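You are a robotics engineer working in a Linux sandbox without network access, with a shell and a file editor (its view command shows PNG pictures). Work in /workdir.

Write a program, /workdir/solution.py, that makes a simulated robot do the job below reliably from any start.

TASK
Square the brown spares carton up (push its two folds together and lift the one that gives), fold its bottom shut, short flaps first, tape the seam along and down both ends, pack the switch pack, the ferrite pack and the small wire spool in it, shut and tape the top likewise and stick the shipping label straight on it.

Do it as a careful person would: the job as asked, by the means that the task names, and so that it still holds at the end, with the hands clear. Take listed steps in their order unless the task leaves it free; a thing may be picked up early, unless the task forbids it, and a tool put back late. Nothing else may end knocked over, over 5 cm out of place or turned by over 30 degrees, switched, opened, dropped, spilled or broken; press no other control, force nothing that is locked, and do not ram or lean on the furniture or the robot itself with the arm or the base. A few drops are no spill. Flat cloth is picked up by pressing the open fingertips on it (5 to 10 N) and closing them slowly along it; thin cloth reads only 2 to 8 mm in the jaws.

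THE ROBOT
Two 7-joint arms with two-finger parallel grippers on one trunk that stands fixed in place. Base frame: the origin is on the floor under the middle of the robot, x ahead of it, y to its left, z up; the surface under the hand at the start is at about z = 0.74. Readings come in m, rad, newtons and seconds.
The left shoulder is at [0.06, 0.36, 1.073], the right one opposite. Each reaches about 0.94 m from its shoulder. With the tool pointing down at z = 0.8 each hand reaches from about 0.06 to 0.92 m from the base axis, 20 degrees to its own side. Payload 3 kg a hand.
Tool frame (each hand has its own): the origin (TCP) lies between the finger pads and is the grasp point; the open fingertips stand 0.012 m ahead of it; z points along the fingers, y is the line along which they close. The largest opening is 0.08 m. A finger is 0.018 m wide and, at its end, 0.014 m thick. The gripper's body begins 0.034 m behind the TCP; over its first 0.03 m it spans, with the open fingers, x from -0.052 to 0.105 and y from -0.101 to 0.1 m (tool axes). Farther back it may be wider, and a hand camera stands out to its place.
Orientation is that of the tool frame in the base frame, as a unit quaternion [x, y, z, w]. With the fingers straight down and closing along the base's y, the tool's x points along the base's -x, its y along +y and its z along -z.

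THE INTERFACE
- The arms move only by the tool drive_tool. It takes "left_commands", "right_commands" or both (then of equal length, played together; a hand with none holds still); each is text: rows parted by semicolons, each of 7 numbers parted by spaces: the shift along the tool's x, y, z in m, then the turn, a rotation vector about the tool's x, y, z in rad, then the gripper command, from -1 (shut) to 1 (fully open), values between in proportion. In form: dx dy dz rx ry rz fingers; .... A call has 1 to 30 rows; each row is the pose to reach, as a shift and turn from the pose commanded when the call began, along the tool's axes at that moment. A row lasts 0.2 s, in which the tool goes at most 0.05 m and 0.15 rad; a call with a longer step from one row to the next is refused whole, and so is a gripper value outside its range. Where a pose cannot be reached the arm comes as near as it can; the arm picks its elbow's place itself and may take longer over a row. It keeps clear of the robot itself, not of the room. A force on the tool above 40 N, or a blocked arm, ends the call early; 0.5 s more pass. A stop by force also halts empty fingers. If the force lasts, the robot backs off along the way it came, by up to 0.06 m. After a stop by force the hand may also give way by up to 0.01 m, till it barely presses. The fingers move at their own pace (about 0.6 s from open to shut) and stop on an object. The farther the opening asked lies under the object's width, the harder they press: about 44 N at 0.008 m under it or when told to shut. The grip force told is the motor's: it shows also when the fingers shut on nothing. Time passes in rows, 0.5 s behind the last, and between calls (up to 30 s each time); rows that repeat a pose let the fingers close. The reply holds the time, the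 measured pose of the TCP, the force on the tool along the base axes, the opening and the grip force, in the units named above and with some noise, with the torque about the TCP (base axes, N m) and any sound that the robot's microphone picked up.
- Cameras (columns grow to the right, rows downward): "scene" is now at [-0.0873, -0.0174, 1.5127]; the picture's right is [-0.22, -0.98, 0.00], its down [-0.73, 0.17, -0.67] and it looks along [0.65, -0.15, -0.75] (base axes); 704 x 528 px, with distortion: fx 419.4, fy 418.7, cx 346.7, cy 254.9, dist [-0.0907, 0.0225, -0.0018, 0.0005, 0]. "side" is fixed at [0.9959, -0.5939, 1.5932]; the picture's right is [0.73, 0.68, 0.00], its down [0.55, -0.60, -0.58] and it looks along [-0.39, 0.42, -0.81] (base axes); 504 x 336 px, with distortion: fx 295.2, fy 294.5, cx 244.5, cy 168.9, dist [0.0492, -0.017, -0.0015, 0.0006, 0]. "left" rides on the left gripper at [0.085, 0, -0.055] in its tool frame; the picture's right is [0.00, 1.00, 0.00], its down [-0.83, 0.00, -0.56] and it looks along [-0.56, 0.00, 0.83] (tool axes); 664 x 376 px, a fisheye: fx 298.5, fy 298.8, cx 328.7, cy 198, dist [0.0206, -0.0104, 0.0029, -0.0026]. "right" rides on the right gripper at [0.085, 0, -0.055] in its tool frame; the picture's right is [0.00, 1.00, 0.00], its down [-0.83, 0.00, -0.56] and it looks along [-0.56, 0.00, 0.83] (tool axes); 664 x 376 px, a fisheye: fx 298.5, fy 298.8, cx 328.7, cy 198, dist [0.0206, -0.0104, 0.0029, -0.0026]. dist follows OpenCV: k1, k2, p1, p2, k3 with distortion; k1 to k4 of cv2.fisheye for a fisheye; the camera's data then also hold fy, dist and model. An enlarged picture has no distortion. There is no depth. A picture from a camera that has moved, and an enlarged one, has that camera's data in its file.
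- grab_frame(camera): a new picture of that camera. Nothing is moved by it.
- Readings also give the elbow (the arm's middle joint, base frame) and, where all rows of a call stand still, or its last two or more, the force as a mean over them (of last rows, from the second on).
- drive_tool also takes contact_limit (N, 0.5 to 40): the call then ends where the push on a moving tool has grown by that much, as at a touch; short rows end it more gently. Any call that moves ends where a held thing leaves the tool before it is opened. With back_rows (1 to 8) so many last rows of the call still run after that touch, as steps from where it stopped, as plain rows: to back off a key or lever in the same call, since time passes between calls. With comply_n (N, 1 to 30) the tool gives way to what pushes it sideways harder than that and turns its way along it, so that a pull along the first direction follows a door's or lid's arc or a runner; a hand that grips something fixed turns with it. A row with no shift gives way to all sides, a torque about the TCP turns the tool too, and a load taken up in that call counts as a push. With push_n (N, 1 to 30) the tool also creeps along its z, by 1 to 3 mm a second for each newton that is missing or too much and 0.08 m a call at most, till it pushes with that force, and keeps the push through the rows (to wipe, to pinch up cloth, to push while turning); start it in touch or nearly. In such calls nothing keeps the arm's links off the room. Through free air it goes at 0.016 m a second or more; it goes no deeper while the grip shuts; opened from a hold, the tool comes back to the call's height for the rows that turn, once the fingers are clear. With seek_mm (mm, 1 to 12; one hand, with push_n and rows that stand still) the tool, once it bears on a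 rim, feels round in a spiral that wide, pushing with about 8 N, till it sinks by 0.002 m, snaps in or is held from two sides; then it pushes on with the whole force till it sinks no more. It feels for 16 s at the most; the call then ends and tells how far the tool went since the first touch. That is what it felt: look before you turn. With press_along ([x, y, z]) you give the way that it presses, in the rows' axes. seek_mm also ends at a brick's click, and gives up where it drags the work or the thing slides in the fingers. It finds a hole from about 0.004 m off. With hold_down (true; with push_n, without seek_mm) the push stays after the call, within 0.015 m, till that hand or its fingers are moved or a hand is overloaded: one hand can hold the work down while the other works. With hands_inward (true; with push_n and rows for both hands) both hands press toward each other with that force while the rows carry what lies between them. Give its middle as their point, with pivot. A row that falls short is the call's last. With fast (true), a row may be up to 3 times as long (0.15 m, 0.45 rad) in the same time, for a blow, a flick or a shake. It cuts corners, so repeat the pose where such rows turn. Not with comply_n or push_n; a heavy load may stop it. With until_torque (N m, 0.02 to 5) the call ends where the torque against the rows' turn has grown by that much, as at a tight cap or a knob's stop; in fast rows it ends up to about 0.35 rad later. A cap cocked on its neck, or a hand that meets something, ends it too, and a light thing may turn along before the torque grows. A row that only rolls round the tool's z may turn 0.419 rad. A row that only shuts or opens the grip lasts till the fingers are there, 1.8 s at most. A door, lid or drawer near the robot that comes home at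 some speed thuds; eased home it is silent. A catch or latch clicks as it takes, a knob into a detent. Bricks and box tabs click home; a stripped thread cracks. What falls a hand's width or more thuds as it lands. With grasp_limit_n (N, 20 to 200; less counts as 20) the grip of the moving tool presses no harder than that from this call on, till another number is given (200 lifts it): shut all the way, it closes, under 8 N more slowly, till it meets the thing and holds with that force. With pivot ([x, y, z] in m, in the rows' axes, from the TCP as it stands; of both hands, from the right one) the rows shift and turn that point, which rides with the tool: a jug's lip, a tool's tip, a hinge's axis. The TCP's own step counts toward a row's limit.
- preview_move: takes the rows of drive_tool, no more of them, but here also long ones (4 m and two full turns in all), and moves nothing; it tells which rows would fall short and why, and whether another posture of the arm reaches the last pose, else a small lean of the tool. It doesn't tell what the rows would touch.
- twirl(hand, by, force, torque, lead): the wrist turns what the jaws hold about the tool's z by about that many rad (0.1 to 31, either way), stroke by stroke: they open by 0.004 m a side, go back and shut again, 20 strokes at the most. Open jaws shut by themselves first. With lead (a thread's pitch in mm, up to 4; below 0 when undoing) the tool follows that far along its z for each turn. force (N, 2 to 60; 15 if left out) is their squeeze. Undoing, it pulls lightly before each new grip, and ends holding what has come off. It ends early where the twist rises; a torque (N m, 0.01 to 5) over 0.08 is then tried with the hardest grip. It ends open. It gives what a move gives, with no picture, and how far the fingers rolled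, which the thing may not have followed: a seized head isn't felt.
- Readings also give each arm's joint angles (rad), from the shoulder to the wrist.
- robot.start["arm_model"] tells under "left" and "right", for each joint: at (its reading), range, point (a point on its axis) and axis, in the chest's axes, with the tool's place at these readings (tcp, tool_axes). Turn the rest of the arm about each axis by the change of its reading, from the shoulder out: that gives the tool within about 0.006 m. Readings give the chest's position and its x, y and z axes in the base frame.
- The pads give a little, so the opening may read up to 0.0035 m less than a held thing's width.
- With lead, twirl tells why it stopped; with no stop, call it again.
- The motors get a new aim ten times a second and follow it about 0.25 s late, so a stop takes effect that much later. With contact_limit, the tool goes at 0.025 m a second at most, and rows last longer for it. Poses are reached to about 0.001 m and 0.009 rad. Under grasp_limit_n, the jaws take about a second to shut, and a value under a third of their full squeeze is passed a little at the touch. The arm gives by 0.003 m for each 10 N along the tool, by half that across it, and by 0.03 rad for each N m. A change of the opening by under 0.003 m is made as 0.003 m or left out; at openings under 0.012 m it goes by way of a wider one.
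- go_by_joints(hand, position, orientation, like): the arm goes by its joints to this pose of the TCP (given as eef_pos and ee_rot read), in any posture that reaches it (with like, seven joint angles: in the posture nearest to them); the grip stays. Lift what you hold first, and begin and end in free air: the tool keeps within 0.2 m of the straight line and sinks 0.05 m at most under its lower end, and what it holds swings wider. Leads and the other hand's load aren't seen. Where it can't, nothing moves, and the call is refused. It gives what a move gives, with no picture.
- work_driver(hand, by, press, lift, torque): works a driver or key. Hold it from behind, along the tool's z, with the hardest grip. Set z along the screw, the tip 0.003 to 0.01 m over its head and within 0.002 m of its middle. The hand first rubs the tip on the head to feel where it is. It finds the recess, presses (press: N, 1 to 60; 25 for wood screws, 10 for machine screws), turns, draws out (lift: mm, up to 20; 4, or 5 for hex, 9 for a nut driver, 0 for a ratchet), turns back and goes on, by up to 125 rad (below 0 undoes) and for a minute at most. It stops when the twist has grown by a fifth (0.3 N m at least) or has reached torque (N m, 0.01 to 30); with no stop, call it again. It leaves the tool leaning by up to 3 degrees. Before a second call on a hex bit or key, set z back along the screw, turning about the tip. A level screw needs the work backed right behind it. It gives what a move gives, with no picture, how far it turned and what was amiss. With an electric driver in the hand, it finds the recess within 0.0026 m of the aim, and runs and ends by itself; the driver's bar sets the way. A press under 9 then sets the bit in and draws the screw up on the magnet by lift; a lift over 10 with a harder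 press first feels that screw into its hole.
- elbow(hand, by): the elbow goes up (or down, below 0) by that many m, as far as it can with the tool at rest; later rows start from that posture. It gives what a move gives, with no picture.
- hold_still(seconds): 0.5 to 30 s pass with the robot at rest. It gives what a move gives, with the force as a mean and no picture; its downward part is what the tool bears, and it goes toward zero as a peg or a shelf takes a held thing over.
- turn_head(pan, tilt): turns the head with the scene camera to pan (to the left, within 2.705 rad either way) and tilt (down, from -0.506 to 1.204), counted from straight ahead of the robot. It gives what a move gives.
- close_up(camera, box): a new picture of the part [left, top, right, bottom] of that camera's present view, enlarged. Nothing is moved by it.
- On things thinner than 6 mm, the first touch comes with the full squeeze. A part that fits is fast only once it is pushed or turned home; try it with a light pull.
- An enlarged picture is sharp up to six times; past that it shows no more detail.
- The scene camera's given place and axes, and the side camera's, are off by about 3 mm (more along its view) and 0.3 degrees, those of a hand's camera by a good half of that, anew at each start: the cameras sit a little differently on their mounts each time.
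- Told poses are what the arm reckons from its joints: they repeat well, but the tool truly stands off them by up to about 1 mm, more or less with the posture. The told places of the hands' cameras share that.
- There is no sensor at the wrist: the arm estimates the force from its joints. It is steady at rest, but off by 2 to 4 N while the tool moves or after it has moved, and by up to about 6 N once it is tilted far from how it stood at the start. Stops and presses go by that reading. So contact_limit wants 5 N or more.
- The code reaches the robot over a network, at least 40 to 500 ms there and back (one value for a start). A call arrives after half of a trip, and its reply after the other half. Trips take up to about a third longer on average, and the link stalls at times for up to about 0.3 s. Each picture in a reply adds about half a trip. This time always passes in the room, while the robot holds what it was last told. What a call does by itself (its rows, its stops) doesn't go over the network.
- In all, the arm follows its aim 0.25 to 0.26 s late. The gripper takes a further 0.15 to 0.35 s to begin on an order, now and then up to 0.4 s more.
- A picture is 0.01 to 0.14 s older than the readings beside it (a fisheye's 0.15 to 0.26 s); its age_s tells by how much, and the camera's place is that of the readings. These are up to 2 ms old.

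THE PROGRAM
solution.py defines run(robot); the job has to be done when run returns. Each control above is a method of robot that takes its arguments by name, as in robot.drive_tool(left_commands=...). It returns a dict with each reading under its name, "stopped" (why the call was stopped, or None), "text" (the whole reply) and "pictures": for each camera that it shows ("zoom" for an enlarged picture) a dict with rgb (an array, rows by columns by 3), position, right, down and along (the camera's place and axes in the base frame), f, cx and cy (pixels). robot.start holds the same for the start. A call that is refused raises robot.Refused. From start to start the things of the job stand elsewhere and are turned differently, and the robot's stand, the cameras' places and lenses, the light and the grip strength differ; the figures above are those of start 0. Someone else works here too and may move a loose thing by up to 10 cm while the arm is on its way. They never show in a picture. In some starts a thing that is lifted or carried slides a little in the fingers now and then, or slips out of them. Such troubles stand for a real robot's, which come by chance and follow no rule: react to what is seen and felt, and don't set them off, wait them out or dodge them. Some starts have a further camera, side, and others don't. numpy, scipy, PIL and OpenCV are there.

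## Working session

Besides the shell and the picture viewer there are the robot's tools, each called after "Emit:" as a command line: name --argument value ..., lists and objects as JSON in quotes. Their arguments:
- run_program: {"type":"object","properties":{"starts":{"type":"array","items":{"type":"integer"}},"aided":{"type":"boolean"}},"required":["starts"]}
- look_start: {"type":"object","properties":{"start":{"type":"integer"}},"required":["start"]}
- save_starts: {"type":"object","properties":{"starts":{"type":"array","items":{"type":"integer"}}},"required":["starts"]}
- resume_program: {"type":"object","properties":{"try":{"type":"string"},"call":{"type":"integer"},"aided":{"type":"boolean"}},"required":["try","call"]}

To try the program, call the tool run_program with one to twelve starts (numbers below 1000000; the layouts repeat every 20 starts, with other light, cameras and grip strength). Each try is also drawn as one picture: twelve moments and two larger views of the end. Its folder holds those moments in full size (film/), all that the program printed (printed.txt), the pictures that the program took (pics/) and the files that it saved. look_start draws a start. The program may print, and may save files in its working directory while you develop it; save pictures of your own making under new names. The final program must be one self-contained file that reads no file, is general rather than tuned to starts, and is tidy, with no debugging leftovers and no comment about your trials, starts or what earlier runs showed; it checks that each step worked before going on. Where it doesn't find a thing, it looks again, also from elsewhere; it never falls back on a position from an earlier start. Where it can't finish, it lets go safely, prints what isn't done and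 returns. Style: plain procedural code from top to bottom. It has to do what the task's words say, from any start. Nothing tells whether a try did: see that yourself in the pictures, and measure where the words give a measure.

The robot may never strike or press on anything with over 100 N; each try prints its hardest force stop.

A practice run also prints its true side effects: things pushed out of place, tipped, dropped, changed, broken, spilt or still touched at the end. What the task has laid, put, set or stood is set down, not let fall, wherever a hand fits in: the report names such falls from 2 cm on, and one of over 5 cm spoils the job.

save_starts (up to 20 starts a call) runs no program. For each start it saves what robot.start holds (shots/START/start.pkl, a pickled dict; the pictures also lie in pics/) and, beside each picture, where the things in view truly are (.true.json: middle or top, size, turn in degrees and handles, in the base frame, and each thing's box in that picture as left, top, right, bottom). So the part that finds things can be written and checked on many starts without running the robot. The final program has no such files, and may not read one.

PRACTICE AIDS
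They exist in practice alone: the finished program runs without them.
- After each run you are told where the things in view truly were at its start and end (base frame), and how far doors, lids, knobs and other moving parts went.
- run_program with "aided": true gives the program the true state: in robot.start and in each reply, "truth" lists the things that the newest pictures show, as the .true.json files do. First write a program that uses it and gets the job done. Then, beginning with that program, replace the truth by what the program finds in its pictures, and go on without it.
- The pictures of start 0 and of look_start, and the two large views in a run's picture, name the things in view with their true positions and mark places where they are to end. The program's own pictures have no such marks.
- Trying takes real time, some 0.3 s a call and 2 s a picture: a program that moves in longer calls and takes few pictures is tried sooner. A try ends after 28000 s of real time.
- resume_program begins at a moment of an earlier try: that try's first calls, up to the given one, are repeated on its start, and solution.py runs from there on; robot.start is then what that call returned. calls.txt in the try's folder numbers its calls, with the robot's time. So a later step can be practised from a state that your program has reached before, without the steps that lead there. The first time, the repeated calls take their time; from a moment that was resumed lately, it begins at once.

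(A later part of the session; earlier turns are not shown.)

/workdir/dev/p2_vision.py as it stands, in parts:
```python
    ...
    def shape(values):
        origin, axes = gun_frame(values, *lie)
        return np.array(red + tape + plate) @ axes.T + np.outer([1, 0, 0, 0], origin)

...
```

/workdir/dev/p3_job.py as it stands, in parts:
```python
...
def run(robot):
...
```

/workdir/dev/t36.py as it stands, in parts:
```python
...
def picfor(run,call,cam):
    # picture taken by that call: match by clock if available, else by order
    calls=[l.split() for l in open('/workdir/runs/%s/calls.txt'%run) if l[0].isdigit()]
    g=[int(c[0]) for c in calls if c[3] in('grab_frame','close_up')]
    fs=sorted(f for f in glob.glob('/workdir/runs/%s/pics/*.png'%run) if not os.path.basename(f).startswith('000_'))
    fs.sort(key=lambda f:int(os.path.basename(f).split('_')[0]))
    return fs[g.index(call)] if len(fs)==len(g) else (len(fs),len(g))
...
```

Emit:
run_program --starts '[162,164,165,168,169,170,171,172,174,176,177,179]'

```text
start 162: the program ran to its end; ended at 927 s after 379 calls; force stops 0; side effects: none; picture: runs/093_start162/film.png
truly, at the start (base frame, m): brown spares carton middle [0.657, -0.102, 0.742], turned -90.0 degrees; switch pack middle [0.578, 0.098, 0.757], turned -85.0 degrees; brown spares carton inside top [0.618, -0.102, 0.818], turned -90.0 degrees; ferrite pack middle [0.686, 0.108, 0.756], turned 153.0 degrees; small wire spool middle [0.577, 0.198, 0.756], turned 100.0 degrees; shipping label middle [0.791, 0.18, 0.815], turned -90.0 degrees; brown spares carton back bottom flap middle [0.573, -0.251, 0.751], turned to 0.0 degrees (shut 90.0, open 0.0); brown spares carton right bottom flap middle [0.577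, -0.287, 0.744], turned to -0.0 degrees (shut 90.0, open 0.0); brown spares carton front bottom flap middle [0.573, -0.102, 0.742], turned to 0.0 degrees (shut 90.0, open 0.0); brown spares carton left bottom flap middle [0.577, -0.066, 0.748], turned to 0.0 degrees (shut 90.0, open 0.0); brown spares carton back wall middle [0.657, -0.252, 0.751], turned to 178.0 degrees (shut 90.0, open 0.0); brown spares carton left wall middle [0.657, -0.067, 0.748], turned to 2.0 degrees (shut 90.0, open 0.0); label feeder middle [0.824, 0.18, 0.777], turned -90.0 degrees; brown spares carton back top flap middle [0.741, -0.252, 0.751], turned to 0.0 degrees (shut 90.0, open 0.0); brown spares carton front top flap middle [0.741, -0.102, 0.742], turned to 0.0 degrees (shut 90.0, open 0.0); brown spares carton left top flap middle [0.737, -0.067, 0.748], turned to 0.0 degrees (shut 90.0, open 0.0)
truly, at the end (base frame, m): brown spares carton middle [0.634, -0.254, 0.787], turned -173.0 degrees; switch pack middle [0.676, -0.175, 0.764], turned -176.0 degrees; brown spares carton inside top [0.625, -0.178, 0.748], turned -173.0 degrees; ferrite pack middle [0.573, -0.189, 0.763], turned -173.0 degrees; small wire spool middle [0.676, -0.174, 0.797], turned -73.0 degrees; shipping label middle [0.623, -0.142, 0.835], turned -82.0 degrees
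truly, parts that move: brown spares carton back bottom flap turns from 90 (shut) to 0 (open) degrees: 0 at the start, -102.8 to 90.3 on the way, 90 at the end; brown spares carton right bottom flap turns from 90 (shut) to 0 (open) degrees: -0 at the start, -0 to 90 on the way, 89.7 at the end; brown spares carton front bottom flap turns from 90 (shut) to 0 (open) degrees: 0 at the start, -102.6 to 90.3 on the way, 90 at the end; brown spares carton left bottom flap turns from 90 (shut) to 0 (open) degrees: 0 at the start, 0 to 90 on the way, 89.7 at the end; brown spares carton back wall turns from 90 (shut) to 0 (open) degrees: 178 at the start, 45 to 178 on the way, 91.3 at the end; brown spares carton left wall turns from 90 (shut) to 0 (open) degrees: 2 at the start, 2 to 135 on the way, 88.7 at the end; brown spares carton back top flap turns from 90 (shut) to 0 (open) degrees: 0 at the start, -103.7 to 90.3 on the way, 90.2 at the end; brown spares carton front top flap turns from 90 (shut) to 0 (open) degrees: 0 at the start, -104.7 to 90.3 on the way, 90.1 at the end

start 164: the program ran to its end; ended at 833 s after 412 calls; force stops 0; side effects: none; picture: runs/093_start164/film.png
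truly, at the start (base frame, m): brown spares carton middle [0.625, -0.135, 0.742], turned -91.0 degrees; switch pack middle [0.498, 0.115, 0.757], turned -157.0 degrees; brown spares carton inside top [0.585, -0.134, 0.818], turned -91.0 degrees; ferrite pack middle [0.624, 0.152, 0.756], turned -144.0 degrees; small wire spool middle [0.54, 0.255, 0.756], turned 81.0 degrees; shipping label middle [0.733, 0.263, 0.815], turned -88.0 degrees; brown spares carton front bottom flap middle [0.541, -0.134, 0.742], turned to 0.0 degrees (shut 90.0, open 0.0); brown spares carton left bottom flap middle [0.545, -0.099, 0.748], turned to 0.0 degrees (shut 90.0, open 0.0); brown spares carton back bottom flap middle [0.538, -0.284, 0.751], turned to 0.0 degrees (shut 90.0, open 0.0); brown spares carton left wall middle [0.625, -0.1, 0.748], turned to 2.0 degrees (shut 90.0, open 0.0); brown spares carton right bottom flap middle [0.542, -0.319, 0.744], turned to -0.0 degrees (shut 90.0, open 0.0); brown spares carton back wall middle [0.622, -0.285, 0.751], turned to 178.0 degrees (shut 90.0, open 0.0); brown spares carton right wall middle [0.622, -0.32, 0.744], turned to 2.0 degrees (shut 90.0, open 0.0); brown spares carton left top flap middle [0.705, -0.101, 0.748], turned to 0.0 degrees (shut 90.0, open 0.0); brown spares carton front top flap middle [0.708, -0.136, 0.742], turned to 0.0 degrees (shut 90.0, open 0.0); brown spares carton back top flap middle [0.706, -0.286, 0.751], turned to 0.0 degrees (shut 90.0, open 0.0)
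truly, at the end (base frame, m): brown spares carton middle [0.608, -0.278, 0.787], turned -169.0 degrees; switch pack middle [0.646, -0.194, 0.764], turned -169.0 degrees; brown spares carton inside top [0.594, -0.203, 0.748], turned -169.0 degrees; ferrite pack middle [0.548, -0.214, 0.763], turned -170.0 degrees; small wire spool middle [0.641, -0.195, 0.797], turned -149.0 degrees; shipping label middle [0.589, -0.167, 0.835], turned -79.0 degrees
truly, parts that move: brown spares carton front bottom flap turns from 90 (shut) to 0 (open) degrees: 0 at the start, -102.2 to 90.3 on the way, 90 at the end; brown spares carton left bottom flap turns from 90 (shut) to 0 (open) degrees: 0 at the start, 0 to 90 on the way, 89.7 at the end; brown spares carton back bottom flap turns from 90 (shut) to 0 (open) degrees: 0 at the start, -103.6 to 90.3 on the way, 90 at the end; brown spares carton left wall turns from 90 (shut) to 0 (open) degrees: 2 at the start, 2 to 135 on the way, 88.3 at the end; brown spares carton right bottom flap turns from 90 (shut) to 0 (open) degrees: -0 at the start, -0 to 90 on the way, 89.7 at the end; brown spares carton back wall turns from 90 (shut) to 0 (open) degrees: 178 at the start, 45 to 178 on the way, 91.7 at the end; brown spares carton right wall turns from 90 (shut) to 0 (open) degrees: 2 at the start, 2 to 135 on the way, 88.3 at the end; brown spares carton left top flap turns from 90 (shut) to 0 (open) degrees: 0 at the start, -1.4 to 91.2 on the way, 89.9 at the end

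start 165: the program ran to its end; ended at 821 s after 410 calls; force stops 0; side effects: none; picture: runs/093_start165/film.png
truly, at the start (base frame, m): brown spares carton middle [0.666, -0.215, 0.742], turned -94.0 degrees; switch pack middle [0.565, -0.005, 0.757], turned 84.0 degrees; brown spares carton inside top [0.627, -0.213, 0.818], turned -94.0 degrees; ferrite pack middle [0.702, 0.052, 0.756], turned 38.0 degrees; small wire spool middle [0.622, 0.174, 0.756], turned 89.0 degrees; shipping label middle [0.745, 0.191, 0.815], turned -91.0 degrees; brown spares carton left wall middle [0.668, -0.18, 0.748], turned to 2.0 degrees (shut 90.0, open 0.0); brown spares carton left bottom flap middle [0.589, -0.175, 0.748], turned to 0.0 degrees (shut 90.0, open 0.0); brown spares carton front bottom flap middle [0.583, -0.21, 0.742], turned to 0.0 degrees (shut 90.0, open 0.0); label feeder middle [0.778, 0.19, 0.777], turned -91.0 degrees; brown spares carton back wall middle [0.657, -0.365, 0.751], turned to 178.0 degrees (shut 90.0, open 0.0); brown spares carton back bottom flap middle [0.573, -0.359, 0.751], turned to 0.0 degrees (shut 90.0, open 0.0); brown spares carton left top flap middle [0.748, -0.185, 0.748], turned to 0.0 degrees (shut 90.0, open 0.0); brown spares carton front top flap middle [0.75, -0.22, 0.742], turned to 0.0 degrees (shut 90.0, open 0.0); brown spares carton right wall middle [0.655, -0.4, 0.744], turned to 2.0 degrees (shut 90.0, open 0.0); brown spares carton right bottom flap middle [0.575, -0.395, 0.744], turned to -0.0 degrees (shut 90.0, open 0.0)
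truly, at the end (base frame, m): brown spares carton middle [0.643, -0.34, 0.787], turned -173.0 degrees; switch pack middle [0.683, -0.256, 0.764], turned 6.0 degrees; brown spares carton inside top [0.634, -0.264, 0.748], turned -173.0 degrees; ferrite pack middle [0.581, -0.268, 0.763], turned -174.0 degrees; small wire spool middle [0.682, -0.253, 0.797], turned -24.0 degrees; shipping label middle [0.63, -0.23, 0.835], turned -84.0 degrees
truly, parts that move: brown spares carton left wall turns from 90 (shut) to 0 (open) degrees: 2 at the start, 2 to 135 on the way, 88 at the end; brown spares carton left bottom flap turns from 90 (shut) to 0 (open) degrees: 0 at the start, 0 to 90.6 on the way, 89.7 at the end; brown spares carton front bottom flap turns from 90 (shut) to 0 (open) degrees: 0 at the start, -103.8 to 90.3 on the way, 90 at the end; brown spares carton back wall turns from 90 (shut) to 0 (open) degrees: 178 at the start, 45 to 178 on the way, 92 at the end; brown spares carton back bottom flap turns from 90 (shut) to 0 (open) degrees: 0 at the start, -102.2 to 90.3 on the way, 90 at the end; brown spares carton left top flap turns from 90 (shut) to 0 (open) degrees: 0 at the start, -2 to 95.2 on the way, 89.9 at the end; brown spares carton front top flap turns from 90 (shut) to 0 (open) degrees: 0 at the start, -104.4 to 90.3 on the way, 90.2 at the end; brown spares carton right wall turns from 90 (shut) to 0 (open) degrees: 2 at the start, 2 to 135 on the way, 88 at the end
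Trouble: a move ended early (stopped in row 3 (right hand): the held thing left the tool; the commanded pose is now the measured one).

start 168: the program ran to its end; ended at 875 s after 435 calls; force stops 0; side effects: none; picture: runs/093_start168/film.png
truly, at the start (base frame, m): brown spares carton middle [0.452, -0.062, 0.742], turned -71.0 degrees; switch pack middle [0.337, 0.142, 0.757], turned -177.0 degrees; brown spares carton inside top [0.415, -0.075, 0.818], turned -71.0 degrees; ferrite pack middle [0.47, 0.241, 0.756], turned -9.0 degrees; small wire spool middle [0.416, 0.338, 0.756], turned 71.0 degrees; shipping label middle [0.593, 0.262, 0.815], turned -102.0 degrees; brown spares carton front top flap middle [0.531, -0.035, 0.742], turned to 0.0 degrees (shut 90.0, open 0.0); brown spares carton left wall middle [0.441, -0.029, 0.748], turned to 2.0 degrees (shut 90.0, open 0.0); brown spares carton left top flap middle [0.516, -0.003, 0.748], turned to 0.0 degrees (shut 90.0, open 0.0); brown spares carton back wall middle [0.501, -0.204, 0.751], turned to 178.0 degrees (shut 90.0, open 0.0); brown spares carton back top flap middle [0.58, -0.176, 0.751], turned to 0.0 degrees (shut 90.0, open 0.0); label feeder middle [0.625, 0.255, 0.777], turned -102.0 degrees; brown spares carton front bottom flap middle [0.373, -0.09, 0.742], turned to 0.0 degrees (shut 90.0, open 0.0); brown spares carton left bottom flap middle [0.365, -0.055, 0.748], turned to 0.0 degrees (shut 90.0, open 0.0); brown spares carton right wall middle [0.513, -0.237, 0.744], turned to 2.0 degrees (shut 90.0, open 0.0); brown spares carton right top flap middle [0.588, -0.211, 0.744], turned to -0.0 degrees (shut 90.0, open 0.0)
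truly, at the end (base frame, m): brown spares carton middle [0.52, -0.201, 0.787], turned -150.0 degrees; switch pack middle [0.528, -0.114, 0.764], turned 29.0 degrees; brown spares carton inside top [0.482, -0.135, 0.748], turned -150.0 degrees; ferrite pack middle [0.438, -0.166, 0.763], turned 31.0 degrees; small wire spool middle [0.523, -0.114, 0.797], turned -140.0 degrees; shipping label middle [0.46, -0.101, 0.835], turned -60.0 degrees; red tape gun middle [0.481, -0.424, 0.769], turned 19.0 degrees
truly, parts that move: brown spares carton front top flap turns from 90 (shut) to 0 (open) degrees: 0 at the start, -105.3 to 90.3 on the way, 90.2 at the end; brown spares carton left wall turns from 90 (shut) to 0 (open) degrees: 2 at the start, 2 to 135 on the way, 87.5 at the end; brown spares carton left top flap turns from 90 (shut) to 0 (open) degrees: 0 at the start, -1.9 to 91.1 on the way, 89.9 at the end; brown spares carton back wall turns from 90 (shut) to 0 (open) degrees: 178 at the start, 45 to 178 on the way, 92.5 at the end; brown spares carton back top flap turns from 90 (shut) to 0 (open) degrees: 0 at the start, -105.2 to 90.3 on the way, 90.2 at the end; brown spares carton front bottom flap turns from 90 (shut) to 0 (open) degrees: 0 at the start, -102.9 to 90.3 on the way, 90 at the end; brown spares carton left bottom flap turns from 90 (shut) to 0 (open) degrees: 0 at the start, 0 to 90 on the way, 89.7 at the end; brown spares carton right wall turns from 90 (shut) to 0 (open) degrees: 2 at the start, 2 to 135 on the way, 87.5 at the end
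Trouble: the left hand has met something.

start 169: the program ran to its end; ended at 956 s after 405 calls; force stops 0; side effects: none; picture: runs/093_start169/film.png
truly, at the start (base frame, m): brown spares carton middle [0.581, -0.181, 0.742], turned -95.0 degrees; switch pack middle [0.463, 0.105, 0.757], turned -64.0 degrees; brown spares carton inside top [0.542, -0.177, 0.818], turned -95.0 degrees; ferrite pack middle [0.576, 0.118, 0.756], turned -87.0 degrees; small wire spool middle [0.498, 0.235, 0.756], turned 98.0 degrees; shipping label middle [0.664, 0.177, 0.815], turned -84.0 degrees; brown spares carton left wall middle [0.584, -0.146, 0.748], turned to 2.0 degrees (shut 90.0, open 0.0); brown spares carton left bottom flap middle [0.505, -0.139, 0.748], turned to 0.0 degrees (shut 90.0, open 0.0); brown spares carton front bottom flap middle [0.497, -0.173, 0.742], turned to 0.0 degrees (shut 90.0, open 0.0); brown spares carton back wall middle [0.567, -0.33, 0.751], turned to 178.0 degrees (shut 90.0, open 0.0); brown spares carton back bottom flap middle [0.484, -0.322, 0.751], turned to 0.0 degrees (shut 90.0, open 0.0); brown spares carton left top flap middle [0.664, -0.154, 0.748], turned to 0.0 degrees (shut 90.0, open 0.0); brown spares carton front top flap middle [0.664, -0.189, 0.742], turned to 0.0 degrees (shut 90.0, open 0.0); brown spares carton back top flap middle [0.65, -0.338, 0.751], turned to 0.0 degrees (shut 90.0, open 0.0); label feeder middle [0.697, 0.181, 0.777], turned -84.0 degrees; red tape gun middle [0.594, -0.511, 0.769], turned -2.0 degrees
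truly, at the end (base frame, m): brown spares carton middle [0.577, -0.326, 0.787], turned -159.0 degrees; switch pack middle [0.6, -0.24, 0.764], turned -159.0 degrees; brown spares carton inside top [0.55, -0.254, 0.748], turned -159.0 degrees; ferrite pack middle [0.504, -0.272, 0.763], turned -158.0 degrees; small wire spool middle [0.599, -0.239, 0.797], turned -61.0 degrees; shipping label middle [0.532, -0.219, 0.835], turned -69.0 degrees; red tape gun middle [0.593, -0.513, 0.769], turned -1.0 degrees
truly, parts that move: brown spares carton left wall turns from 90 (shut) to 0 (open) degrees: 2 at the start, 2 to 135 on the way, 87.7 at the end; brown spares carton left bottom flap turns from 90 (shut) to 0 (open) degrees: 0 at the start, 0 to 90 on the way, 89.7 at the end; brown spares carton front bottom flap turns from 90 (shut) to 0 (open) degrees: 0 at the start, -103.5 to 90.3 on the way, 90 at the end; brown spares carton back wall turns from 90 (shut) to 0 (open) degrees: 178 at the start, 45 to 178 on the way, 92.3 at the end; brown spares carton back bottom flap turns from 90 (shut) to 0 (open) degrees: 0 at the start, -102.6 to 90.3 on the way, 90 at the end; brown spares carton left top flap turns from 90 (shut) to 0 (open) degrees: 0 at the start, -1.8 to 90.7 on the way, 89.8 at the end; brown spares carton front top flap turns from 90 (shut) to 0 (open) degrees: 0 at the start, -104.9 to 90.3 on the way, 90.1 at the end; brown spares carton back top flap turns from 90 (shut) to 0 (open) degrees: 0 at the start, -104.1 to 90.3 on the way, 90.2 at the end

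start 170: the program ran to its end; ended at 875 s after 405 calls; force stops 0; side effects: none; picture: runs/093_start170/film.png
truly, at the start (base frame, m): brown spares carton middle [0.666, -0.152, 0.742], turned -95.0 degrees; switch pack middle [0.546, 0.003, 0.757], turned 57.0 degrees; brown spares carton inside top [0.627, -0.149, 0.818], turned -95.0 degrees; ferrite pack middle [0.648, 0.058, 0.756], turned -79.0 degrees; small wire spool middle [0.649, 0.177, 0.756], turned 84.0 degrees; shipping label middle [0.776, 0.142, 0.815], turned -114.0 degrees; brown spares carton back bottom flap middle [0.569, -0.294, 0.751], turned to 0.0 degrees (shut 90.0, open 0.0); brown spares carton right bottom flap middle [0.57, -0.329, 0.744], turned to -0.0 degrees (shut 90.0, open 0.0); brown spares carton back wall middle [0.653, -0.301, 0.751], turned to 178.0 degrees (shut 90.0, open 0.0); brown spares carton back top flap middle [0.736, -0.309, 0.751], turned to 0.0 degrees (shut 90.0, open 0.0); brown spares carton front bottom flap middle [0.583, -0.144, 0.742], turned to 0.0 degrees (shut 90.0, open 0.0); brown spares carton left bottom flap middle [0.59, -0.11, 0.748], turned to 0.0 degrees (shut 90.0, open 0.0); brown spares carton left wall middle [0.67, -0.117, 0.748], turned to 2.0 degrees (shut 90.0, open 0.0); brown spares carton front top flap middle [0.75, -0.16, 0.742], turned to 0.0 degrees (shut 90.0, open 0.0); label feeder middle [0.806, 0.128, 0.777], turned -114.0 degrees; brown spares carton left top flap middle [0.749, -0.125, 0.748], turned to 0.0 degrees (shut 90.0, open 0.0)
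truly, at the end (base frame, m): brown spares carton middle [0.636, -0.293, 0.787], turned -173.0 degrees; switch pack middle [0.678, -0.211, 0.764], turned 7.0 degrees; brown spares carton inside top [0.627, -0.217, 0.748], turned -173.0 degrees; ferrite pack middle [0.572, -0.22, 0.763], turned -173.0 degrees; small wire spool middle [0.678, -0.207, 0.797], turned 30.0 degrees; shipping label middle [0.623, -0.183, 0.835], turned -83.0 degrees
truly, parts that move: brown spares carton back bottom flap turns from 90 (shut) to 0 (open) degrees: 0 at the start, -103.2 to 90.3 on the way, 90 at the end; brown spares carton right bottom flap turns from 90 (shut) to 0 (open) degrees: -0 at the start, -0 to 90 on the way, 89.7 at the end; brown spares carton back wall turns from 90 (shut) to 0 (open) degrees: 178 at the start, 45 to 178 on the way, 91.8 at the end; brown spares carton back top flap turns from 90 (shut) to 0 (open) degrees: 0 at the start, -103.8 to 90.3 on the way, 90.2 at the end; brown spares carton front bottom flap turns from 90 (shut) to 0 (open) degrees: 0 at the start, -103.1 to 90.3 on the way, 90 at the end; brown spares carton left bottom flap turns from 90 (shut) to 0 (open) degrees: 0 at the start, 0 to 90 on the way, 89.7 at the end; brown spares carton left wall turns from 90 (shut) to 0 (open) degrees: 2 at the start, 2 to 135 on the way, 88.2 at the end; brown spares carton front top flap turns from 90 (shut) to 0 (open) degrees: 0 at the start, -105.4 to 90.3 on the way, 90.2 at the end
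Trouble: a move ended early (stopped in row 16 (right hand): the held thing left the tool; the commanded pose is now the measured one).

start 171: the program ran to its end; ended at 865 s after 408 calls; force stops 0; side effects: none; picture: runs/093_start171/film.png
truly, at the start (base frame, m): brown spares carton middle [0.528, -0.167, 0.742], turned -94.0 degrees; switch pack middle [0.397, 0.037, 0.757], turned 50.0 degrees; brown spares carton inside top [0.489, -0.164, 0.818], turned -94.0 degrees; ferrite pack middle [0.52, 0.053, 0.756], turned 156.0 degrees; small wire spool middle [0.491, 0.179, 0.756], turned 55.0 degrees; shipping label middle [0.639, 0.168, 0.815], turned -82.0 degrees; brown spares carton back wall middle [0.517, -0.316, 0.751], turned to 178.0 degrees (shut 90.0, open 0.0); brown spares carton back top flap middle [0.601, -0.322, 0.751], turned to 0.0 degrees (shut 90.0, open 0.0); brown spares carton back bottom flap middle [0.434, -0.31, 0.751], turned to 0.0 degrees (shut 90.0, open 0.0); label feeder middle [0.671, 0.172, 0.777], turned -82.0 degrees; brown spares carton front top flap middle [0.612, -0.173, 0.742], turned to 0.0 degrees (shut 90.0, open 0.0); brown spares carton left wall middle [0.531, -0.132, 0.748], turned to 2.0 degrees (shut 90.0, open 0.0); brown spares carton left top flap middle [0.61, -0.137, 0.748], turned to 0.0 degrees (shut 90.0, open 0.0); brown spares carton front bottom flap middle [0.445, -0.16, 0.742], turned to 0.0 degrees (shut 90.0, open 0.0); brown spares carton left bottom flap middle [0.451, -0.126, 0.748], turned to 0.0 degrees (shut 90.0, open 0.0); carton leaflet middle [0.855, -0.23, 0.873], turned -90.0 degrees
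truly, at the end (base frame, m): brown spares carton middle [0.568, -0.311, 0.787], turned -159.0 degrees; switch pack middle [0.586, -0.227, 0.764], turned -161.0 degrees; brown spares carton inside top [0.54, -0.239, 0.748], turned -159.0 degrees; ferrite pack middle [0.495, -0.268, 0.763], turned -159.0 degrees; shipping label middle [0.523, -0.209, 0.835], turned -68.0 degrees; red tape gun middle [0.582, -0.607, 0.769], turned -11.0 degrees
truly, parts that move: brown spares carton back wall turns from 90 (shut) to 0 (open) degrees: 178 at the start, 45 to 178 on the way, 92.5 at the end; brown spares carton back top flap turns from 90 (shut) to 0 (open) degrees: 0 at the start, -104.8 to 90.3 on the way, 90.2 at the end; brown spares carton back bottom flap turns from 90 (shut) to 0 (open) degrees: 0 at the start, -102.3 to 90.3 on the way, 90 at the end; brown spares carton front top flap turns from 90 (shut) to 0 (open) degrees: 0 at the start, -106.1 to 90.3 on the way, 90.2 at the end; brown spares carton left wall turns from 90 (shut) to 0 (open) degrees: 2 at the start, 2 to 135 on the way, 87.5 at the end; brown spares carton left top flap turns from 90 (shut) to 0 (open) degrees: 0 at the start, -1.5 to 90.7 on the way, 89.9 at the end; brown spares carton front bottom flap turns from 90 (shut) to 0 (open) degrees: 0 at the start, -104 to 90.3 on the way, 90 at the end; brown spares carton left bottom flap turns from 90 (shut) to 0 (open) degrees: 0 at the start, 0 to 90 on the way, 89.7 at the end

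start 172: the program ran to its end; ended at 858 s after 384 calls; force stops 0; side effects: none; picture: runs/093_start172/film.png
truly, at the start (base frame, m): brown spares carton middle [0.669, -0.155, 0.742], turned -84.0 degrees; switch pack middle [0.562, 0.087, 0.757], turned 10.0 degrees; brown spares carton inside top [0.629, -0.159, 0.818], turned -84.0 degrees; ferrite pack middle [0.691, 0.113, 0.756], turned 161.0 degrees; small wire spool middle [0.618, 0.224, 0.756], turned 91.0 degrees; shipping label middle [0.771, 0.24, 0.815], turned -97.0 degrees; brown spares carton back bottom flap middle [0.6, -0.312, 0.751], turned to 0.0 degrees (shut 90.0, open 0.0); label feeder middle [0.804, 0.236, 0.777], turned -97.0 degrees; brown spares carton front bottom flap middle [0.585, -0.163, 0.742], turned to 0.0 degrees (shut 90.0, open 0.0); brown spares carton left bottom flap middle [0.586, -0.128, 0.748], turned to 0.0 degrees (shut 90.0, open 0.0); brown spares carton back wall middle [0.684, -0.304, 0.751], turned to 178.0 degrees (shut 90.0, open 0.0); brown spares carton right bottom flap middle [0.607, -0.347, 0.744], turned to -0.0 degrees (shut 90.0, open 0.0); brown spares carton left wall middle [0.665, -0.12, 0.748], turned to 2.0 degrees (shut 90.0, open 0.0); brown spares carton back top flap middle [0.767, -0.296, 0.751], turned to 0.0 degrees (shut 90.0, open 0.0); brown spares carton left top flap middle [0.745, -0.112, 0.748], turned to 0.0 degrees (shut 90.0, open 0.0); brown spares carton front top flap middle [0.752, -0.147, 0.742], turned to 0.0 degrees (shut 90.0, open 0.0)
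truly, at the end (base frame, m): brown spares carton middle [0.643, -0.295, 0.787], turned -174.0 degrees; switch pack middle [0.687, -0.212, 0.764], turned 6.0 degrees; brown spares carton inside top [0.634, -0.218, 0.748], turned -174.0 degrees; ferrite pack middle [0.579, -0.217, 0.763], turned 6.0 degrees; small wire spool middle [0.685, -0.209, 0.797], turned -23.0 degrees; shipping label middle [0.631, -0.182, 0.835], turned -84.0 degrees
truly, parts that move: brown spares carton back bottom flap turns from 90 (shut) to 0 (open) degrees: 0 at the start, -102.7 to 90.3 on the way, 90 at the end; brown spares carton front bottom flap turns from 90 (shut) to 0 (open) degrees: 0 at the start, -103.1 to 90.3 on the way, 90 at the end; brown spares carton left bottom flap turns from 90 (shut) to 0 (open) degrees: 0 at the start, 0 to 90 on the way, 89.7 at the end; brown spares carton back wall turns from 90 (shut) to 0 (open) degrees: 178 at the start, 45 to 178 on the way, 91.9 at the end; brown spares carton right bottom flap turns from 90 (shut) to 0 (open) degrees: -0 at the start, -0 to 90 on the way, 89.7 at the end; brown spares carton left wall turns from 90 (shut) to 0 (open) degrees: 2 at the start, 2 to 135 on the way, 88.1 at the end; brown spares carton back top flap turns from 90 (shut) to 0 (open) degrees: 0 at the start, -104.4 to 90.3 on the way, 90.2 at the end; brown spares carton left top flap turns from 90 (shut) to 0 (open) degrees: 0 at the start, -2 to 92.9 on the way, 89.8 at the end

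start 174: the program ran to its end; ended at 802 s after 399 calls; force stops 0; side effects: none; picture: runs/093_start174/film.png
truly, at the start (base frame, m): brown spares carton middle [0.608, -0.108, 0.742], turned -80.0 degrees; switch pack middle [0.513, 0.159, 0.757], turned 26.0 degrees; brown spares carton inside top [0.569, -0.115, 0.818], turned -80.0 degrees; ferrite pack middle [0.629, 0.109, 0.756], turned -87.0 degrees; small wire spool middle [0.542, 0.276, 0.756], turned 94.0 degrees; shipping label middle [0.734, 0.257, 0.815], turned -89.0 degrees; brown spares carton back bottom flap middle [0.552, -0.27, 0.751], turned to 0.0 degrees (shut 90.0, open 0.0); brown spares carton back wall middle [0.634, -0.255, 0.751], turned to 178.0 degrees (shut 90.0, open 0.0); brown spares carton right bottom flap middle [0.562, -0.304, 0.744], turned to -0.0 degrees (shut 90.0, open 0.0); brown spares carton right wall middle [0.64, -0.29, 0.744], turned to 2.0 degrees (shut 90.0, open 0.0); brown spares carton front bottom flap middle [0.526, -0.122, 0.742], turned to 0.0 degrees (shut 90.0, open 0.0); brown spares carton left bottom flap middle [0.523, -0.087, 0.748], turned to 0.0 degrees (shut 90.0, open 0.0); brown spares carton back top flap middle [0.717, -0.241, 0.751], turned to 0.0 degrees (shut 90.0, open 0.0); brown spares carton left wall middle [0.602, -0.073, 0.748], turned to 2.0 degrees (shut 90.0, open 0.0); brown spares carton front top flap middle [0.691, -0.093, 0.742], turned to 0.0 degrees (shut 90.0, open 0.0); brown spares carton left top flap middle [0.681, -0.059, 0.748], turned to 0.0 degrees (shut 90.0, open 0.0)
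truly, at the end (base frame, m): brown spares carton middle [0.576, -0.256, 0.787], turned -162.0 degrees; switch pack middle [0.598, -0.168, 0.764], turned -161.0 degrees; brown spares carton inside top [0.552, -0.183, 0.748], turned -162.0 degrees; ferrite pack middle [0.497, -0.202, 0.763], turned -161.0 degrees; small wire spool middle [0.598, -0.168, 0.797], turned -128.0 degrees; shipping label middle [0.541, -0.154, 0.835], turned -72.0 degrees
truly, parts that move: brown spares carton back bottom flap turns from 90 (shut) to 0 (open) degrees: 0 at the start, -102.4 to 90.3 on the way, 90 at the end; brown spares carton back wall turns from 90 (shut) to 0 (open) degrees: 178 at the start, 45 to 178 on the way, 91.4 at the end; brown spares carton right bottom flap turns from 90 (shut) to 0 (open) degrees: -0 at the start, -0 to 90 on the way, 89.7 at the end; brown spares carton right wall turns from 90 (shut) to 0 (open) degrees: 2 at the start, 2 to 135 on the way, 88.6 at the end; brown spares carton front bottom flap turns from 90 (shut) to 0 (open) degrees: 0 at the start, -103.7 to 90.3 on the way, 90 at the end; brown spares carton left bottom flap turns from 90 (shut) to 0 (open) degrees: 0 at the start, 0 to 90 on the way, 89.7 at the end; brown spares carton back top flap turns from 90 (shut) to 0 (open) degrees: 0 at the start, -104.2 to 90.3 on the way, 90.2 at the end; brown spares carton left wall turns from 90 (shut) to 0 (open) degrees: 2 at the start, 2 to 135 on the way, 88.6 at the end

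start 176: the program ran to its end; ended at 950 s after 466 calls; force stops 0; side effects: none; picture: runs/093_start176/film.png
truly, at the start (base frame, m): brown spares carton middle [0.479, -0.062, 0.742], turned -93.0 degrees; switch pack middle [0.417, 0.214, 0.757], turned -89.0 degrees; brown spares carton inside top [0.44, -0.059, 0.818], turned -93.0 degrees; ferrite pack middle [0.513, 0.177, 0.756], turned -108.0 degrees; small wire spool middle [0.454, 0.323, 0.756], turned 88.0 degrees; shipping label middle [0.605, 0.289, 0.815], turned -95.0 degrees; brown spares carton left wall middle [0.481, -0.026, 0.748], turned to 2.0 degrees (shut 90.0, open 0.0); brown spares carton left top flap middle [0.561, -0.031, 0.748], turned to 0.0 degrees (shut 90.0, open 0.0); brown spares carton left bottom flap middle [0.401, -0.022, 0.748], turned to 0.0 degrees (shut 90.0, open 0.0); brown spares carton front top flap middle [0.563, -0.066, 0.742], turned to 0.0 degrees (shut 90.0, open 0.0); brown spares carton front bottom flap middle [0.396, -0.057, 0.742], turned to 0.0 degrees (shut 90.0, open 0.0); label feeder middle [0.638, 0.286, 0.777], turned -95.0 degrees; brown spares carton back wall middle [0.472, -0.211, 0.751], turned to 178.0 degrees (shut 90.0, open 0.0); brown spares carton back top flap middle [0.555, -0.216, 0.751], turned to 0.0 degrees (shut 90.0, open 0.0); brown spares carton back bottom flap middle [0.388, -0.207, 0.751], turned to 0.0 degrees (shut 90.0, open 0.0); brown spares carton right wall middle [0.47, -0.247, 0.744], turned to 2.0 degrees (shut 90.0, open 0.0)
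truly, at the end (base frame, m): brown spares carton middle [0.531, -0.188, 0.787], turned -152.0 degrees; switch pack middle [0.539, -0.098, 0.764], turned 27.0 degrees; brown spares carton inside top [0.496, -0.12, 0.748], turned -152.0 degrees; ferrite pack middle [0.45, -0.146, 0.763], turned -152.0 degrees; small wire spool middle [0.542, -0.097, 0.797], turned 115.0 degrees; shipping label middle [0.481, -0.085, 0.835], turned -62.0 degrees; red tape gun middle [0.549, -0.449, 0.769], turned 15.0 degrees
truly, parts that move: brown spares carton left wall turns from 90 (shut) to 0 (open) degrees: 2 at the start, 2 to 135 on the way, 88 at the end; brown spares carton left top flap turns from 90 (shut) to 0 (open) degrees: 0 at the start, -2.1 to 92.7 on the way, 89.9 at the end; brown spares carton left bottom flap turns from 90 (shut) to 0 (open) degrees: 0 at the start, 0 to 90 on the way, 89.7 at the end; brown spares carton front top flap turns from 90 (shut) to 0 (open) degrees: 0 at the start, -106.2 to 90.3 on the way, 90.2 at the end; brown spares carton front bottom flap turns from 90 (shut) to 0 (open) degrees: 0 at the start, -103.6 to 90.3 on the way, 90 at the end; brown spares carton back wall turns from 90 (shut) to 0 (open) degrees: 178 at the start, 45 to 178 on the way, 92 at the end; brown spares carton back top flap turns from 90 (shut) to 0 (open) degrees: 0 at the start, -105.2 to 90.3 on the way, 90.2 at the end; brown spares carton back bottom flap turns from 90 (shut) to 0 (open) degrees: 0 at the start, -103.8 to 90.3 on the way, 90 at the end
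Trouble: a move ended early (stopped in row 10 (right hand): the held thing left the tool; the commanded pose is now the measured one).

start 177: the program ran to its end; ended at 852 s after 403 calls; force stops 0; side effects: none; picture: runs/093_start177/film.png
truly, at the start (base frame, m): brown spares carton middle [0.622, -0.168, 0.742], turned -98.0 degrees; switch pack middle [0.516, 0.051, 0.757], turned 104.0 degrees; brown spares carton inside top [0.583, -0.163, 0.818], turned -98.0 degrees; ferrite pack middle [0.599, 0.102, 0.756], turned -95.0 degrees; small wire spool middle [0.539, 0.205, 0.756], turned 85.0 degrees; shipping label middle [0.72, 0.237, 0.815], turned -98.0 degrees; brown spares carton left wall middle [0.627, -0.133, 0.748], turned to 2.0 degrees (shut 90.0, open 0.0); brown spares carton front top flap middle [0.705, -0.18, 0.742], turned to 0.0 degrees (shut 90.0, open 0.0); brown spares carton left top flap middle [0.706, -0.144, 0.748], turned to 0.0 degrees (shut 90.0, open 0.0); brown spares carton back wall middle [0.602, -0.317, 0.751], turned to 178.0 degrees (shut 90.0, open 0.0); brown spares carton back top flap middle [0.685, -0.328, 0.751], turned to 0.0 degrees (shut 90.0, open 0.0); brown spares carton front bottom flap middle [0.539, -0.157, 0.742], turned to 0.0 degrees (shut 90.0, open 0.0); brown spares carton left bottom flap middle [0.548, -0.123, 0.748], turned to 0.0 degrees (shut 90.0, open 0.0); brown spares carton back bottom flap middle [0.519, -0.305, 0.751], turned to 0.0 degrees (shut 90.0, open 0.0); brown spares carton right wall middle [0.597, -0.352, 0.744], turned to 2.0 degrees (shut 90.0, open 0.0); brown spares carton right top flap middle [0.677, -0.362, 0.744], turned to -0.0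 degrees (shut 90.0, open 0.0)
truly, at the end (base frame, m): brown spares carton middle [0.586, -0.3, 0.787], turned -168.0 degrees; switch pack middle [0.617, -0.214, 0.764], turned 12.0 degrees; brown spares carton inside top [0.57, -0.225, 0.748], turned -168.0 degrees; ferrite pack middle [0.516, -0.237, 0.763], turned -168.0 degrees; small wire spool middle [0.617, -0.215, 0.797], turned -84.0 degrees; shipping label middle [0.564, -0.191, 0.835], turned -78.0 degrees
truly, parts that move: brown spares carton left wall turns from 90 (shut) to 0 (open) degrees: 2 at the start, 2 to 135 on the way, 87.5 at the end; brown spares carton front top flap turns from 90 (shut) to 0 (open) degrees: 0 at the start, -105.5 to 90.3 on the way, 90.2 at the end; brown spares carton left top flap turns from 90 (shut) to 0 (open) degrees: 0 at the start, -2.1 to 94 on the way, 89.9 at the end; brown spares carton back wall turns from 90 (shut) to 0 (open) degrees: 178 at the start, 45 to 178 on the way, 92.5 at the end; brown spares carton back top flap turns from 90 (shut) to 0 (open) degrees: 0 at the start, -103.8 to 90.3 on the way, 90.2 at the end; brown spares carton front bottom flap turns from 90 (shut) to 0 (open) degrees: 0 at the start, -103.6 to 90.3 on the way, 90 at the end; brown spares carton left bottom flap turns from 90 (shut) to 0 (open) degrees: 0 at the start, 0 to 90 on the way, 89.7 at the end; brown spares carton back bottom flap turns from 90 (shut) to 0 (open) degrees: 0 at the start, -102.4 to 90.3 on the way, 90 at the end

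start 179: the program ran to its end; ended at 1057 s after 409 calls; force stops 0; side effects: none; picture: runs/093_start179/film.png
truly, at the start (base frame, m): brown spares carton middle [0.477, -0.218, 0.742], turned -94.0 degrees; switch pack middle [0.37, 0.073, 0.757], turned 57.0 degrees; brown spares carton inside top [0.437, -0.216, 0.818], turned -94.0 degrees; ferrite pack middle [0.481, 0.042, 0.756], turned -93.0 degrees; small wire spool middle [0.435, 0.227, 0.756], turned 84.0 degrees; shipping label middle [0.571, 0.181, 0.815], turned -84.0 degrees; label feeder middle [0.603, 0.184, 0.777], turned -84.0 degrees; brown spares carton left top flap middle [0.559, -0.188, 0.748], turned to 0.0 degrees (shut 90.0, open 0.0); brown spares carton front top flap middle [0.56, -0.224, 0.742], turned to 0.0 degrees (shut 90.0, open 0.0); brown spares carton back top flap middle [0.551, -0.373, 0.751], turned to 0.0 degrees (shut 90.0, open 0.0); carton leaflet middle [0.835, -0.138, 0.873], turned -94.0 degrees; brown spares carton left wall middle [0.479, -0.183, 0.748], turned to 2.0 degrees (shut 90.0, open 0.0); brown spares carton right top flap middle [0.545, -0.408, 0.744], turned to -0.0 degrees (shut 90.0, open 0.0); brown spares carton back wall middle [0.467, -0.368, 0.751], turned to 178.0 degrees (shut 90.0, open 0.0); brown spares carton right wall middle [0.465, -0.403, 0.744], turned to 2.0 degrees (shut 90.0, open 0.0); brown spares carton left bottom flap middle [0.399, -0.178, 0.748], turned to 0.0 degrees (shut 90.0, open 0.0)
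truly, at the end (base frame, m): brown spares carton middle [0.535, -0.341, 0.787], turned -154.0 degrees; switch pack middle [0.546, -0.254, 0.764], turned -153.0 degrees; brown spares carton inside top [0.501, -0.272, 0.748], turned -154.0 degrees; ferrite pack middle [0.456, -0.298, 0.763], turned -154.0 degrees; small wire spool middle [0.545, -0.254, 0.797], turned 110.0 degrees; shipping label middle [0.486, -0.237, 0.835], turned -64.0 degrees; red tape gun middle [0.503, -0.567, 0.769], turned -2.0 degrees; brown spares carton right top flap middle [0.431, -0.304, 0.829], turned to 89.9 degrees (shut 90.0, open 0.0); brown spares carton front top flap middle [0.518, -0.307, 0.833], turned to 90.1 degrees (shut 90.0, open 0.0)
truly, parts that move: brown spares carton left top flap turns from 90 (shut) to 0 (open) degrees: 0 at the start, -2 to 92.4 on the way, 89.9 at the end; brown spares carton front top flap turns from 90 (shut) to 0 (open) degrees: 0 at the start, -106.2 to 90.3 on the way, 90.1 at the end; brown spares carton back top flap turns from 90 (shut) to 0 (open) degrees: 0 at the start, -104 to 90.3 on the way, 90.2 at the end; brown spares carton left wall turns from 90 (shut) to 0 (open) degrees: 2 at the start, 2 to 135 on the way, 87.5 at the end; brown spares carton right top flap turns from 90 (shut) to 0 (open) degrees: -0 at the start, -0 to 92.1 on the way, 89.9 at the end; brown spares carton back wall turns from 90 (shut) to 0 (open) degrees: 178 at the start, 45 to 178 on the way, 92.5 at the end; brown spares carton right wall turns from 90 (shut) to 0 (open) degrees: 2 at the start, 2 to 135 on the way, 87.5 at the end; brown spares carton left bottom flap turns from 90 (shut) to 0 (open) degrees: 0 at the start, 0 to 90 on the way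, 89.7 at the end
```

View /workdir/runs/093_start171/film.png

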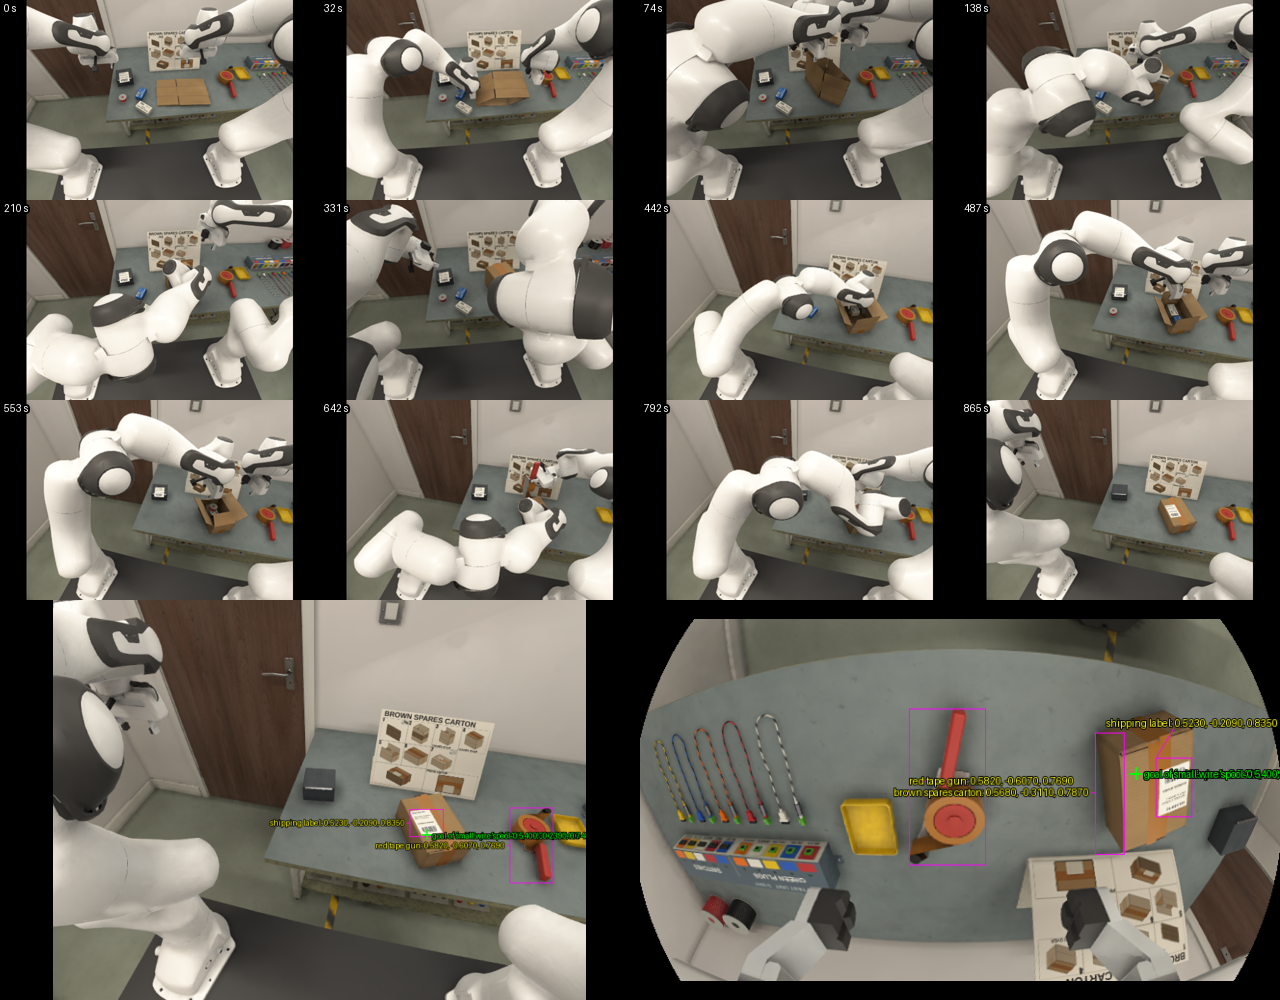

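```bash
cd /workdir; ls runs/093_start171/film; ls runs/093_start171/pics | grep png | tr '\n' ' '; cat dev/pv.py; sed -n 323,353p dev/p2_vision.py; for r in 165 168 170 176; do echo $r; cat runs/093_start$r/printed.txt | cut -c1-200; done
```

```text
00_0s.png
01_32s.png
02_74s.png
03_138s.png
04_210s.png
05_331s.png
06_442s.png
07_487s.png
08_553s.png
09_642s.png
10_792s.png
11_865s.png
000_left.png 000_right.png 000_scene.png 000_side.png 001_scene.png 002_scene.png 004_left.png 006_right.png 007_scene.png 009_left.png 010_right.png 011_scene.png 023_left.png 024_right.png 025_scene.png 046_left.png 047_right.png 049_scene.png 065_left.png 066_right.png 067_scene.png 074_left.png 075_right.png 076_scene.png 087_left.png 088_right.png 089_scene.png 113_right.png 114_scene.png 118_right.png 121_right.png 128_right.png 170_right.png 179_right.png 186_right.png 190_right.png 208_left.png 209_right.png 210_scene.png 216_left.png 217_right.png 218_scene.png 219_scene.png 225_scene.png 226_scene.png 228_left.png 229_left.png 231_left.png 243_left.png 244_right.png 245_scene.png 246_scene.png 250_left.png 251_left.png 253_left.png 265_left.png 266_right.png 267_scene.png 268_scene.png 272_left.png 273_left.png 274_left.png 276_left.png 288_left.png 289_right.png 290_scene.png 302_left.png 303_right.png 304_scene.png 324_right.png 325_scene.png 329_right.png 331_right.png 337_right.png 375_right.png 384_right.png 390_right.png 394_right.png 400_left.png 417_left.png 418_right.png 419_scene.png 420_left.png 421_right.png 438_left.png 439_right.png 440_scene.png 441_left.png 442_right.png # pv.py cols scale run:call run:call ... -> /workdir/pics/a.png
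import sys
from t36 import *
ims=[]
for a in sys.argv[3:]:
    r,c=a.split(':'); r=r if 'start' in r else r.replace('_','_start')
    for c in c.split(','):
        f=picfor(r,int(c),0); i=cv2.imread(f)[:,:,::-1].copy(); i=cv2.resize(i,None,fx=376/i.shape[0],fy=376/i.shape[0]); cv2.putText(i,'%s #%s'%(r[-2:],c),(5,22),0,0.7,(255,255,0),2); ims.append(i)
sheet(ims,int(sys.argv[1]),'/workdir/pics/a.png',float(sys.argv[2]))
def tape_is_whole():
    """Looks in from both ends at the seam and the end walls; all along, the tape shows in another shade than the card."""
    path = [(u, SKIN) for u in np.arange(-0.1, 0.11, 0.02)] + [(HALF_LENGTH + SKIN, -down) for down in (0.012, 0.028, 0.047)]
    tints, box['flaps'] = [], [90] * 4
    rise(['left'])
    for end in (-1, 1):
        bring({'right': [placed((vec(0.13 * end, -0.03, box['rim'] + 0.07), lean(end * X, 10)))]}, {'right': 1})
        fit_standing(['right'], (3, 2, 2, 4, 4))
        across = np.outer([-0.04, -0.012, 0.012, 0.04], box['axes'][:, 1] + box['axes'][:, 0] / np.tan(np.radians(box['shear'])))
        points = np.array([on_box(end * u, 0, box['rim'] + z) + across for u, z in path])
        shades = [tint_at(state['pictures'][0], colour, points) @ vec(-0.5, 0.5, 0.5, -0.5) for colour in np.eye(3)]
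        tints.append(np.linalg.norm(shades, axis=0))
    near, far = tints
    note('tape %s' % ' / '.join(' '.join('%.0f' % (100 * v) for v in row) for row in tints), False)
    return not (np.r_[np.fmax(near[:11], far[10::-1]), near[11:13], far[11:13]] < 0.065).any()


def see_inside(name):
    """Where along the carton the latest pictures show the thing's colour in it, if they do."""
    colour, level, least = {'switch pack': (BLUE, -0.3, 60), 'ferrite pack': (BLUE, 0.3, 40),
                            'small wire spool': (RED, 0.3, 4)}[name]
    grid = np.stack(np.meshgrid(np.arange(-0.1, 0.101, 0.004), np.arange(-0.064, 0.065, 0.004), [0.04]), -1)[:, :, 0]
    shown = np.zeros(grid.shape[:2], bool)
    for picture in state['pictures']:
        eye = (picture['position'] - box['foot']) @ box['axes']
        at_rim = grid + (eye - grid) * (LOW_RIM - 0.04) / (eye[2] - 0.04)
        in_view = (abs(at_rim[..., :2]) < (0.104, 0.07)).all(-1)
        shown |= in_view & (tint_at(picture, colour, grid @ box['axes'].T + box['foot']) > level)
    note('inside %s %d' % (name, shown.sum()), False)
    return grid[shown, 0].mean() if shown.sum() >= least else None

165
Trouble: a move ended early (stopped in row 3 (right hand): the held thing left the tool; the commanded pose is now the measured one).
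168
Trouble: the left hand has met something.
170
Trouble: a move ended early (stopped in row 16 (right hand): the held thing left the tool; the commanded pose is now the measured one).
176
Trouble: a move ended early (stopped in row 10 (right hand): the held thing left the tool; the commanded pose is now the measured one).
```

```bash
cd /workdir; cat > dev/verify.py <<'E'
# verify.py out run... : per try one row: bottom tape near/far, goods, top tape near/far, label
import sys,glob,os,json,cv2,numpy as np
def row(d):
    P=sorted((int(os.path.basename(f)[:-4].split('_')[0]),os.path.basename(f)[:-4].split('_')[1],f) for f in glob.glob(d+'/pics/*.png'))
    S={(n,c) for n,c,_ in P}
    lr=[p for p in P if p[1]=='right' and p[0]>0 and (p[0]-1,'left') not in S and (p[0]+1,'scene') not in S]
    ll=[p for p in P if p[1]=='left' and p[0]>20 and (p[0]+1,'right') not in S]
    top=lr[-2:]
    pk=[p for p in ll if p[0]<top[0][0] and p[0]>150]
    bot=[p for p in lr if p[0]<pk[0][0]][-2:]
    goods=[p for p in P if p[1]=='left' and p[0]>pk[-1][0]][0]
    last=[p for p in P if p[1]=='left'][-1]
    out=[]
    for n,c,f in bot+[goods]+top+[last]:
        i=cv2.imread(f); h,w=i.shape[:2]
        i=i[:,int(w/2-h*0.45):int(w/2+h*0.45)]
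        i=cv2.resize(i,(270,300),interpolation=cv2.INTER_AREA)
        cv2.putText(i,'%s #%d'%(d.split('start')[1],n),(4,16),0,0.55,(0,255,255),2); out.append(i)
    return np.hstack(out)
cv2.imwrite('/workdir/pics/'+sys.argv[1],np.vstack([row('/workdir/runs/'+r.replace('_','_start')) for r in sys.argv[2:]]))
E
python3 dev/verify.py v1.png 093_162 093_164 093_165 093_168; python3 dev/verify.py v2.png 093_169 093_170 093_171 093_172; python3 dev/verify.py v3.png 093_174 093_176 093_177 093_179
```

```text
Traceback (most recent call last):
  File "/workdir/dev/verify.py", line 20, in <module>
    cv2.imwrite('/workdir/pics/'+sys.argv[1],np.vstack([row('/workdir/runs/'+r.replace('_','_start')) for r in sys.argv[2:]]))
                                                        ~~~^^^^^^^^^^^^^^^^^^^^^^^^^^^^^^^^^^^^^^^^^^
  File "/workdir/dev/verify.py", line 10, in row
    bot=[p for p in lr if p[0]<pk[0][0]][-2:]
                               ~~^^^
IndexError: list index out of range
```

View /workdir/pics/v1.png

```text
The path /workdir/pics/v1.png does not exist. Please provide a valid path.
```

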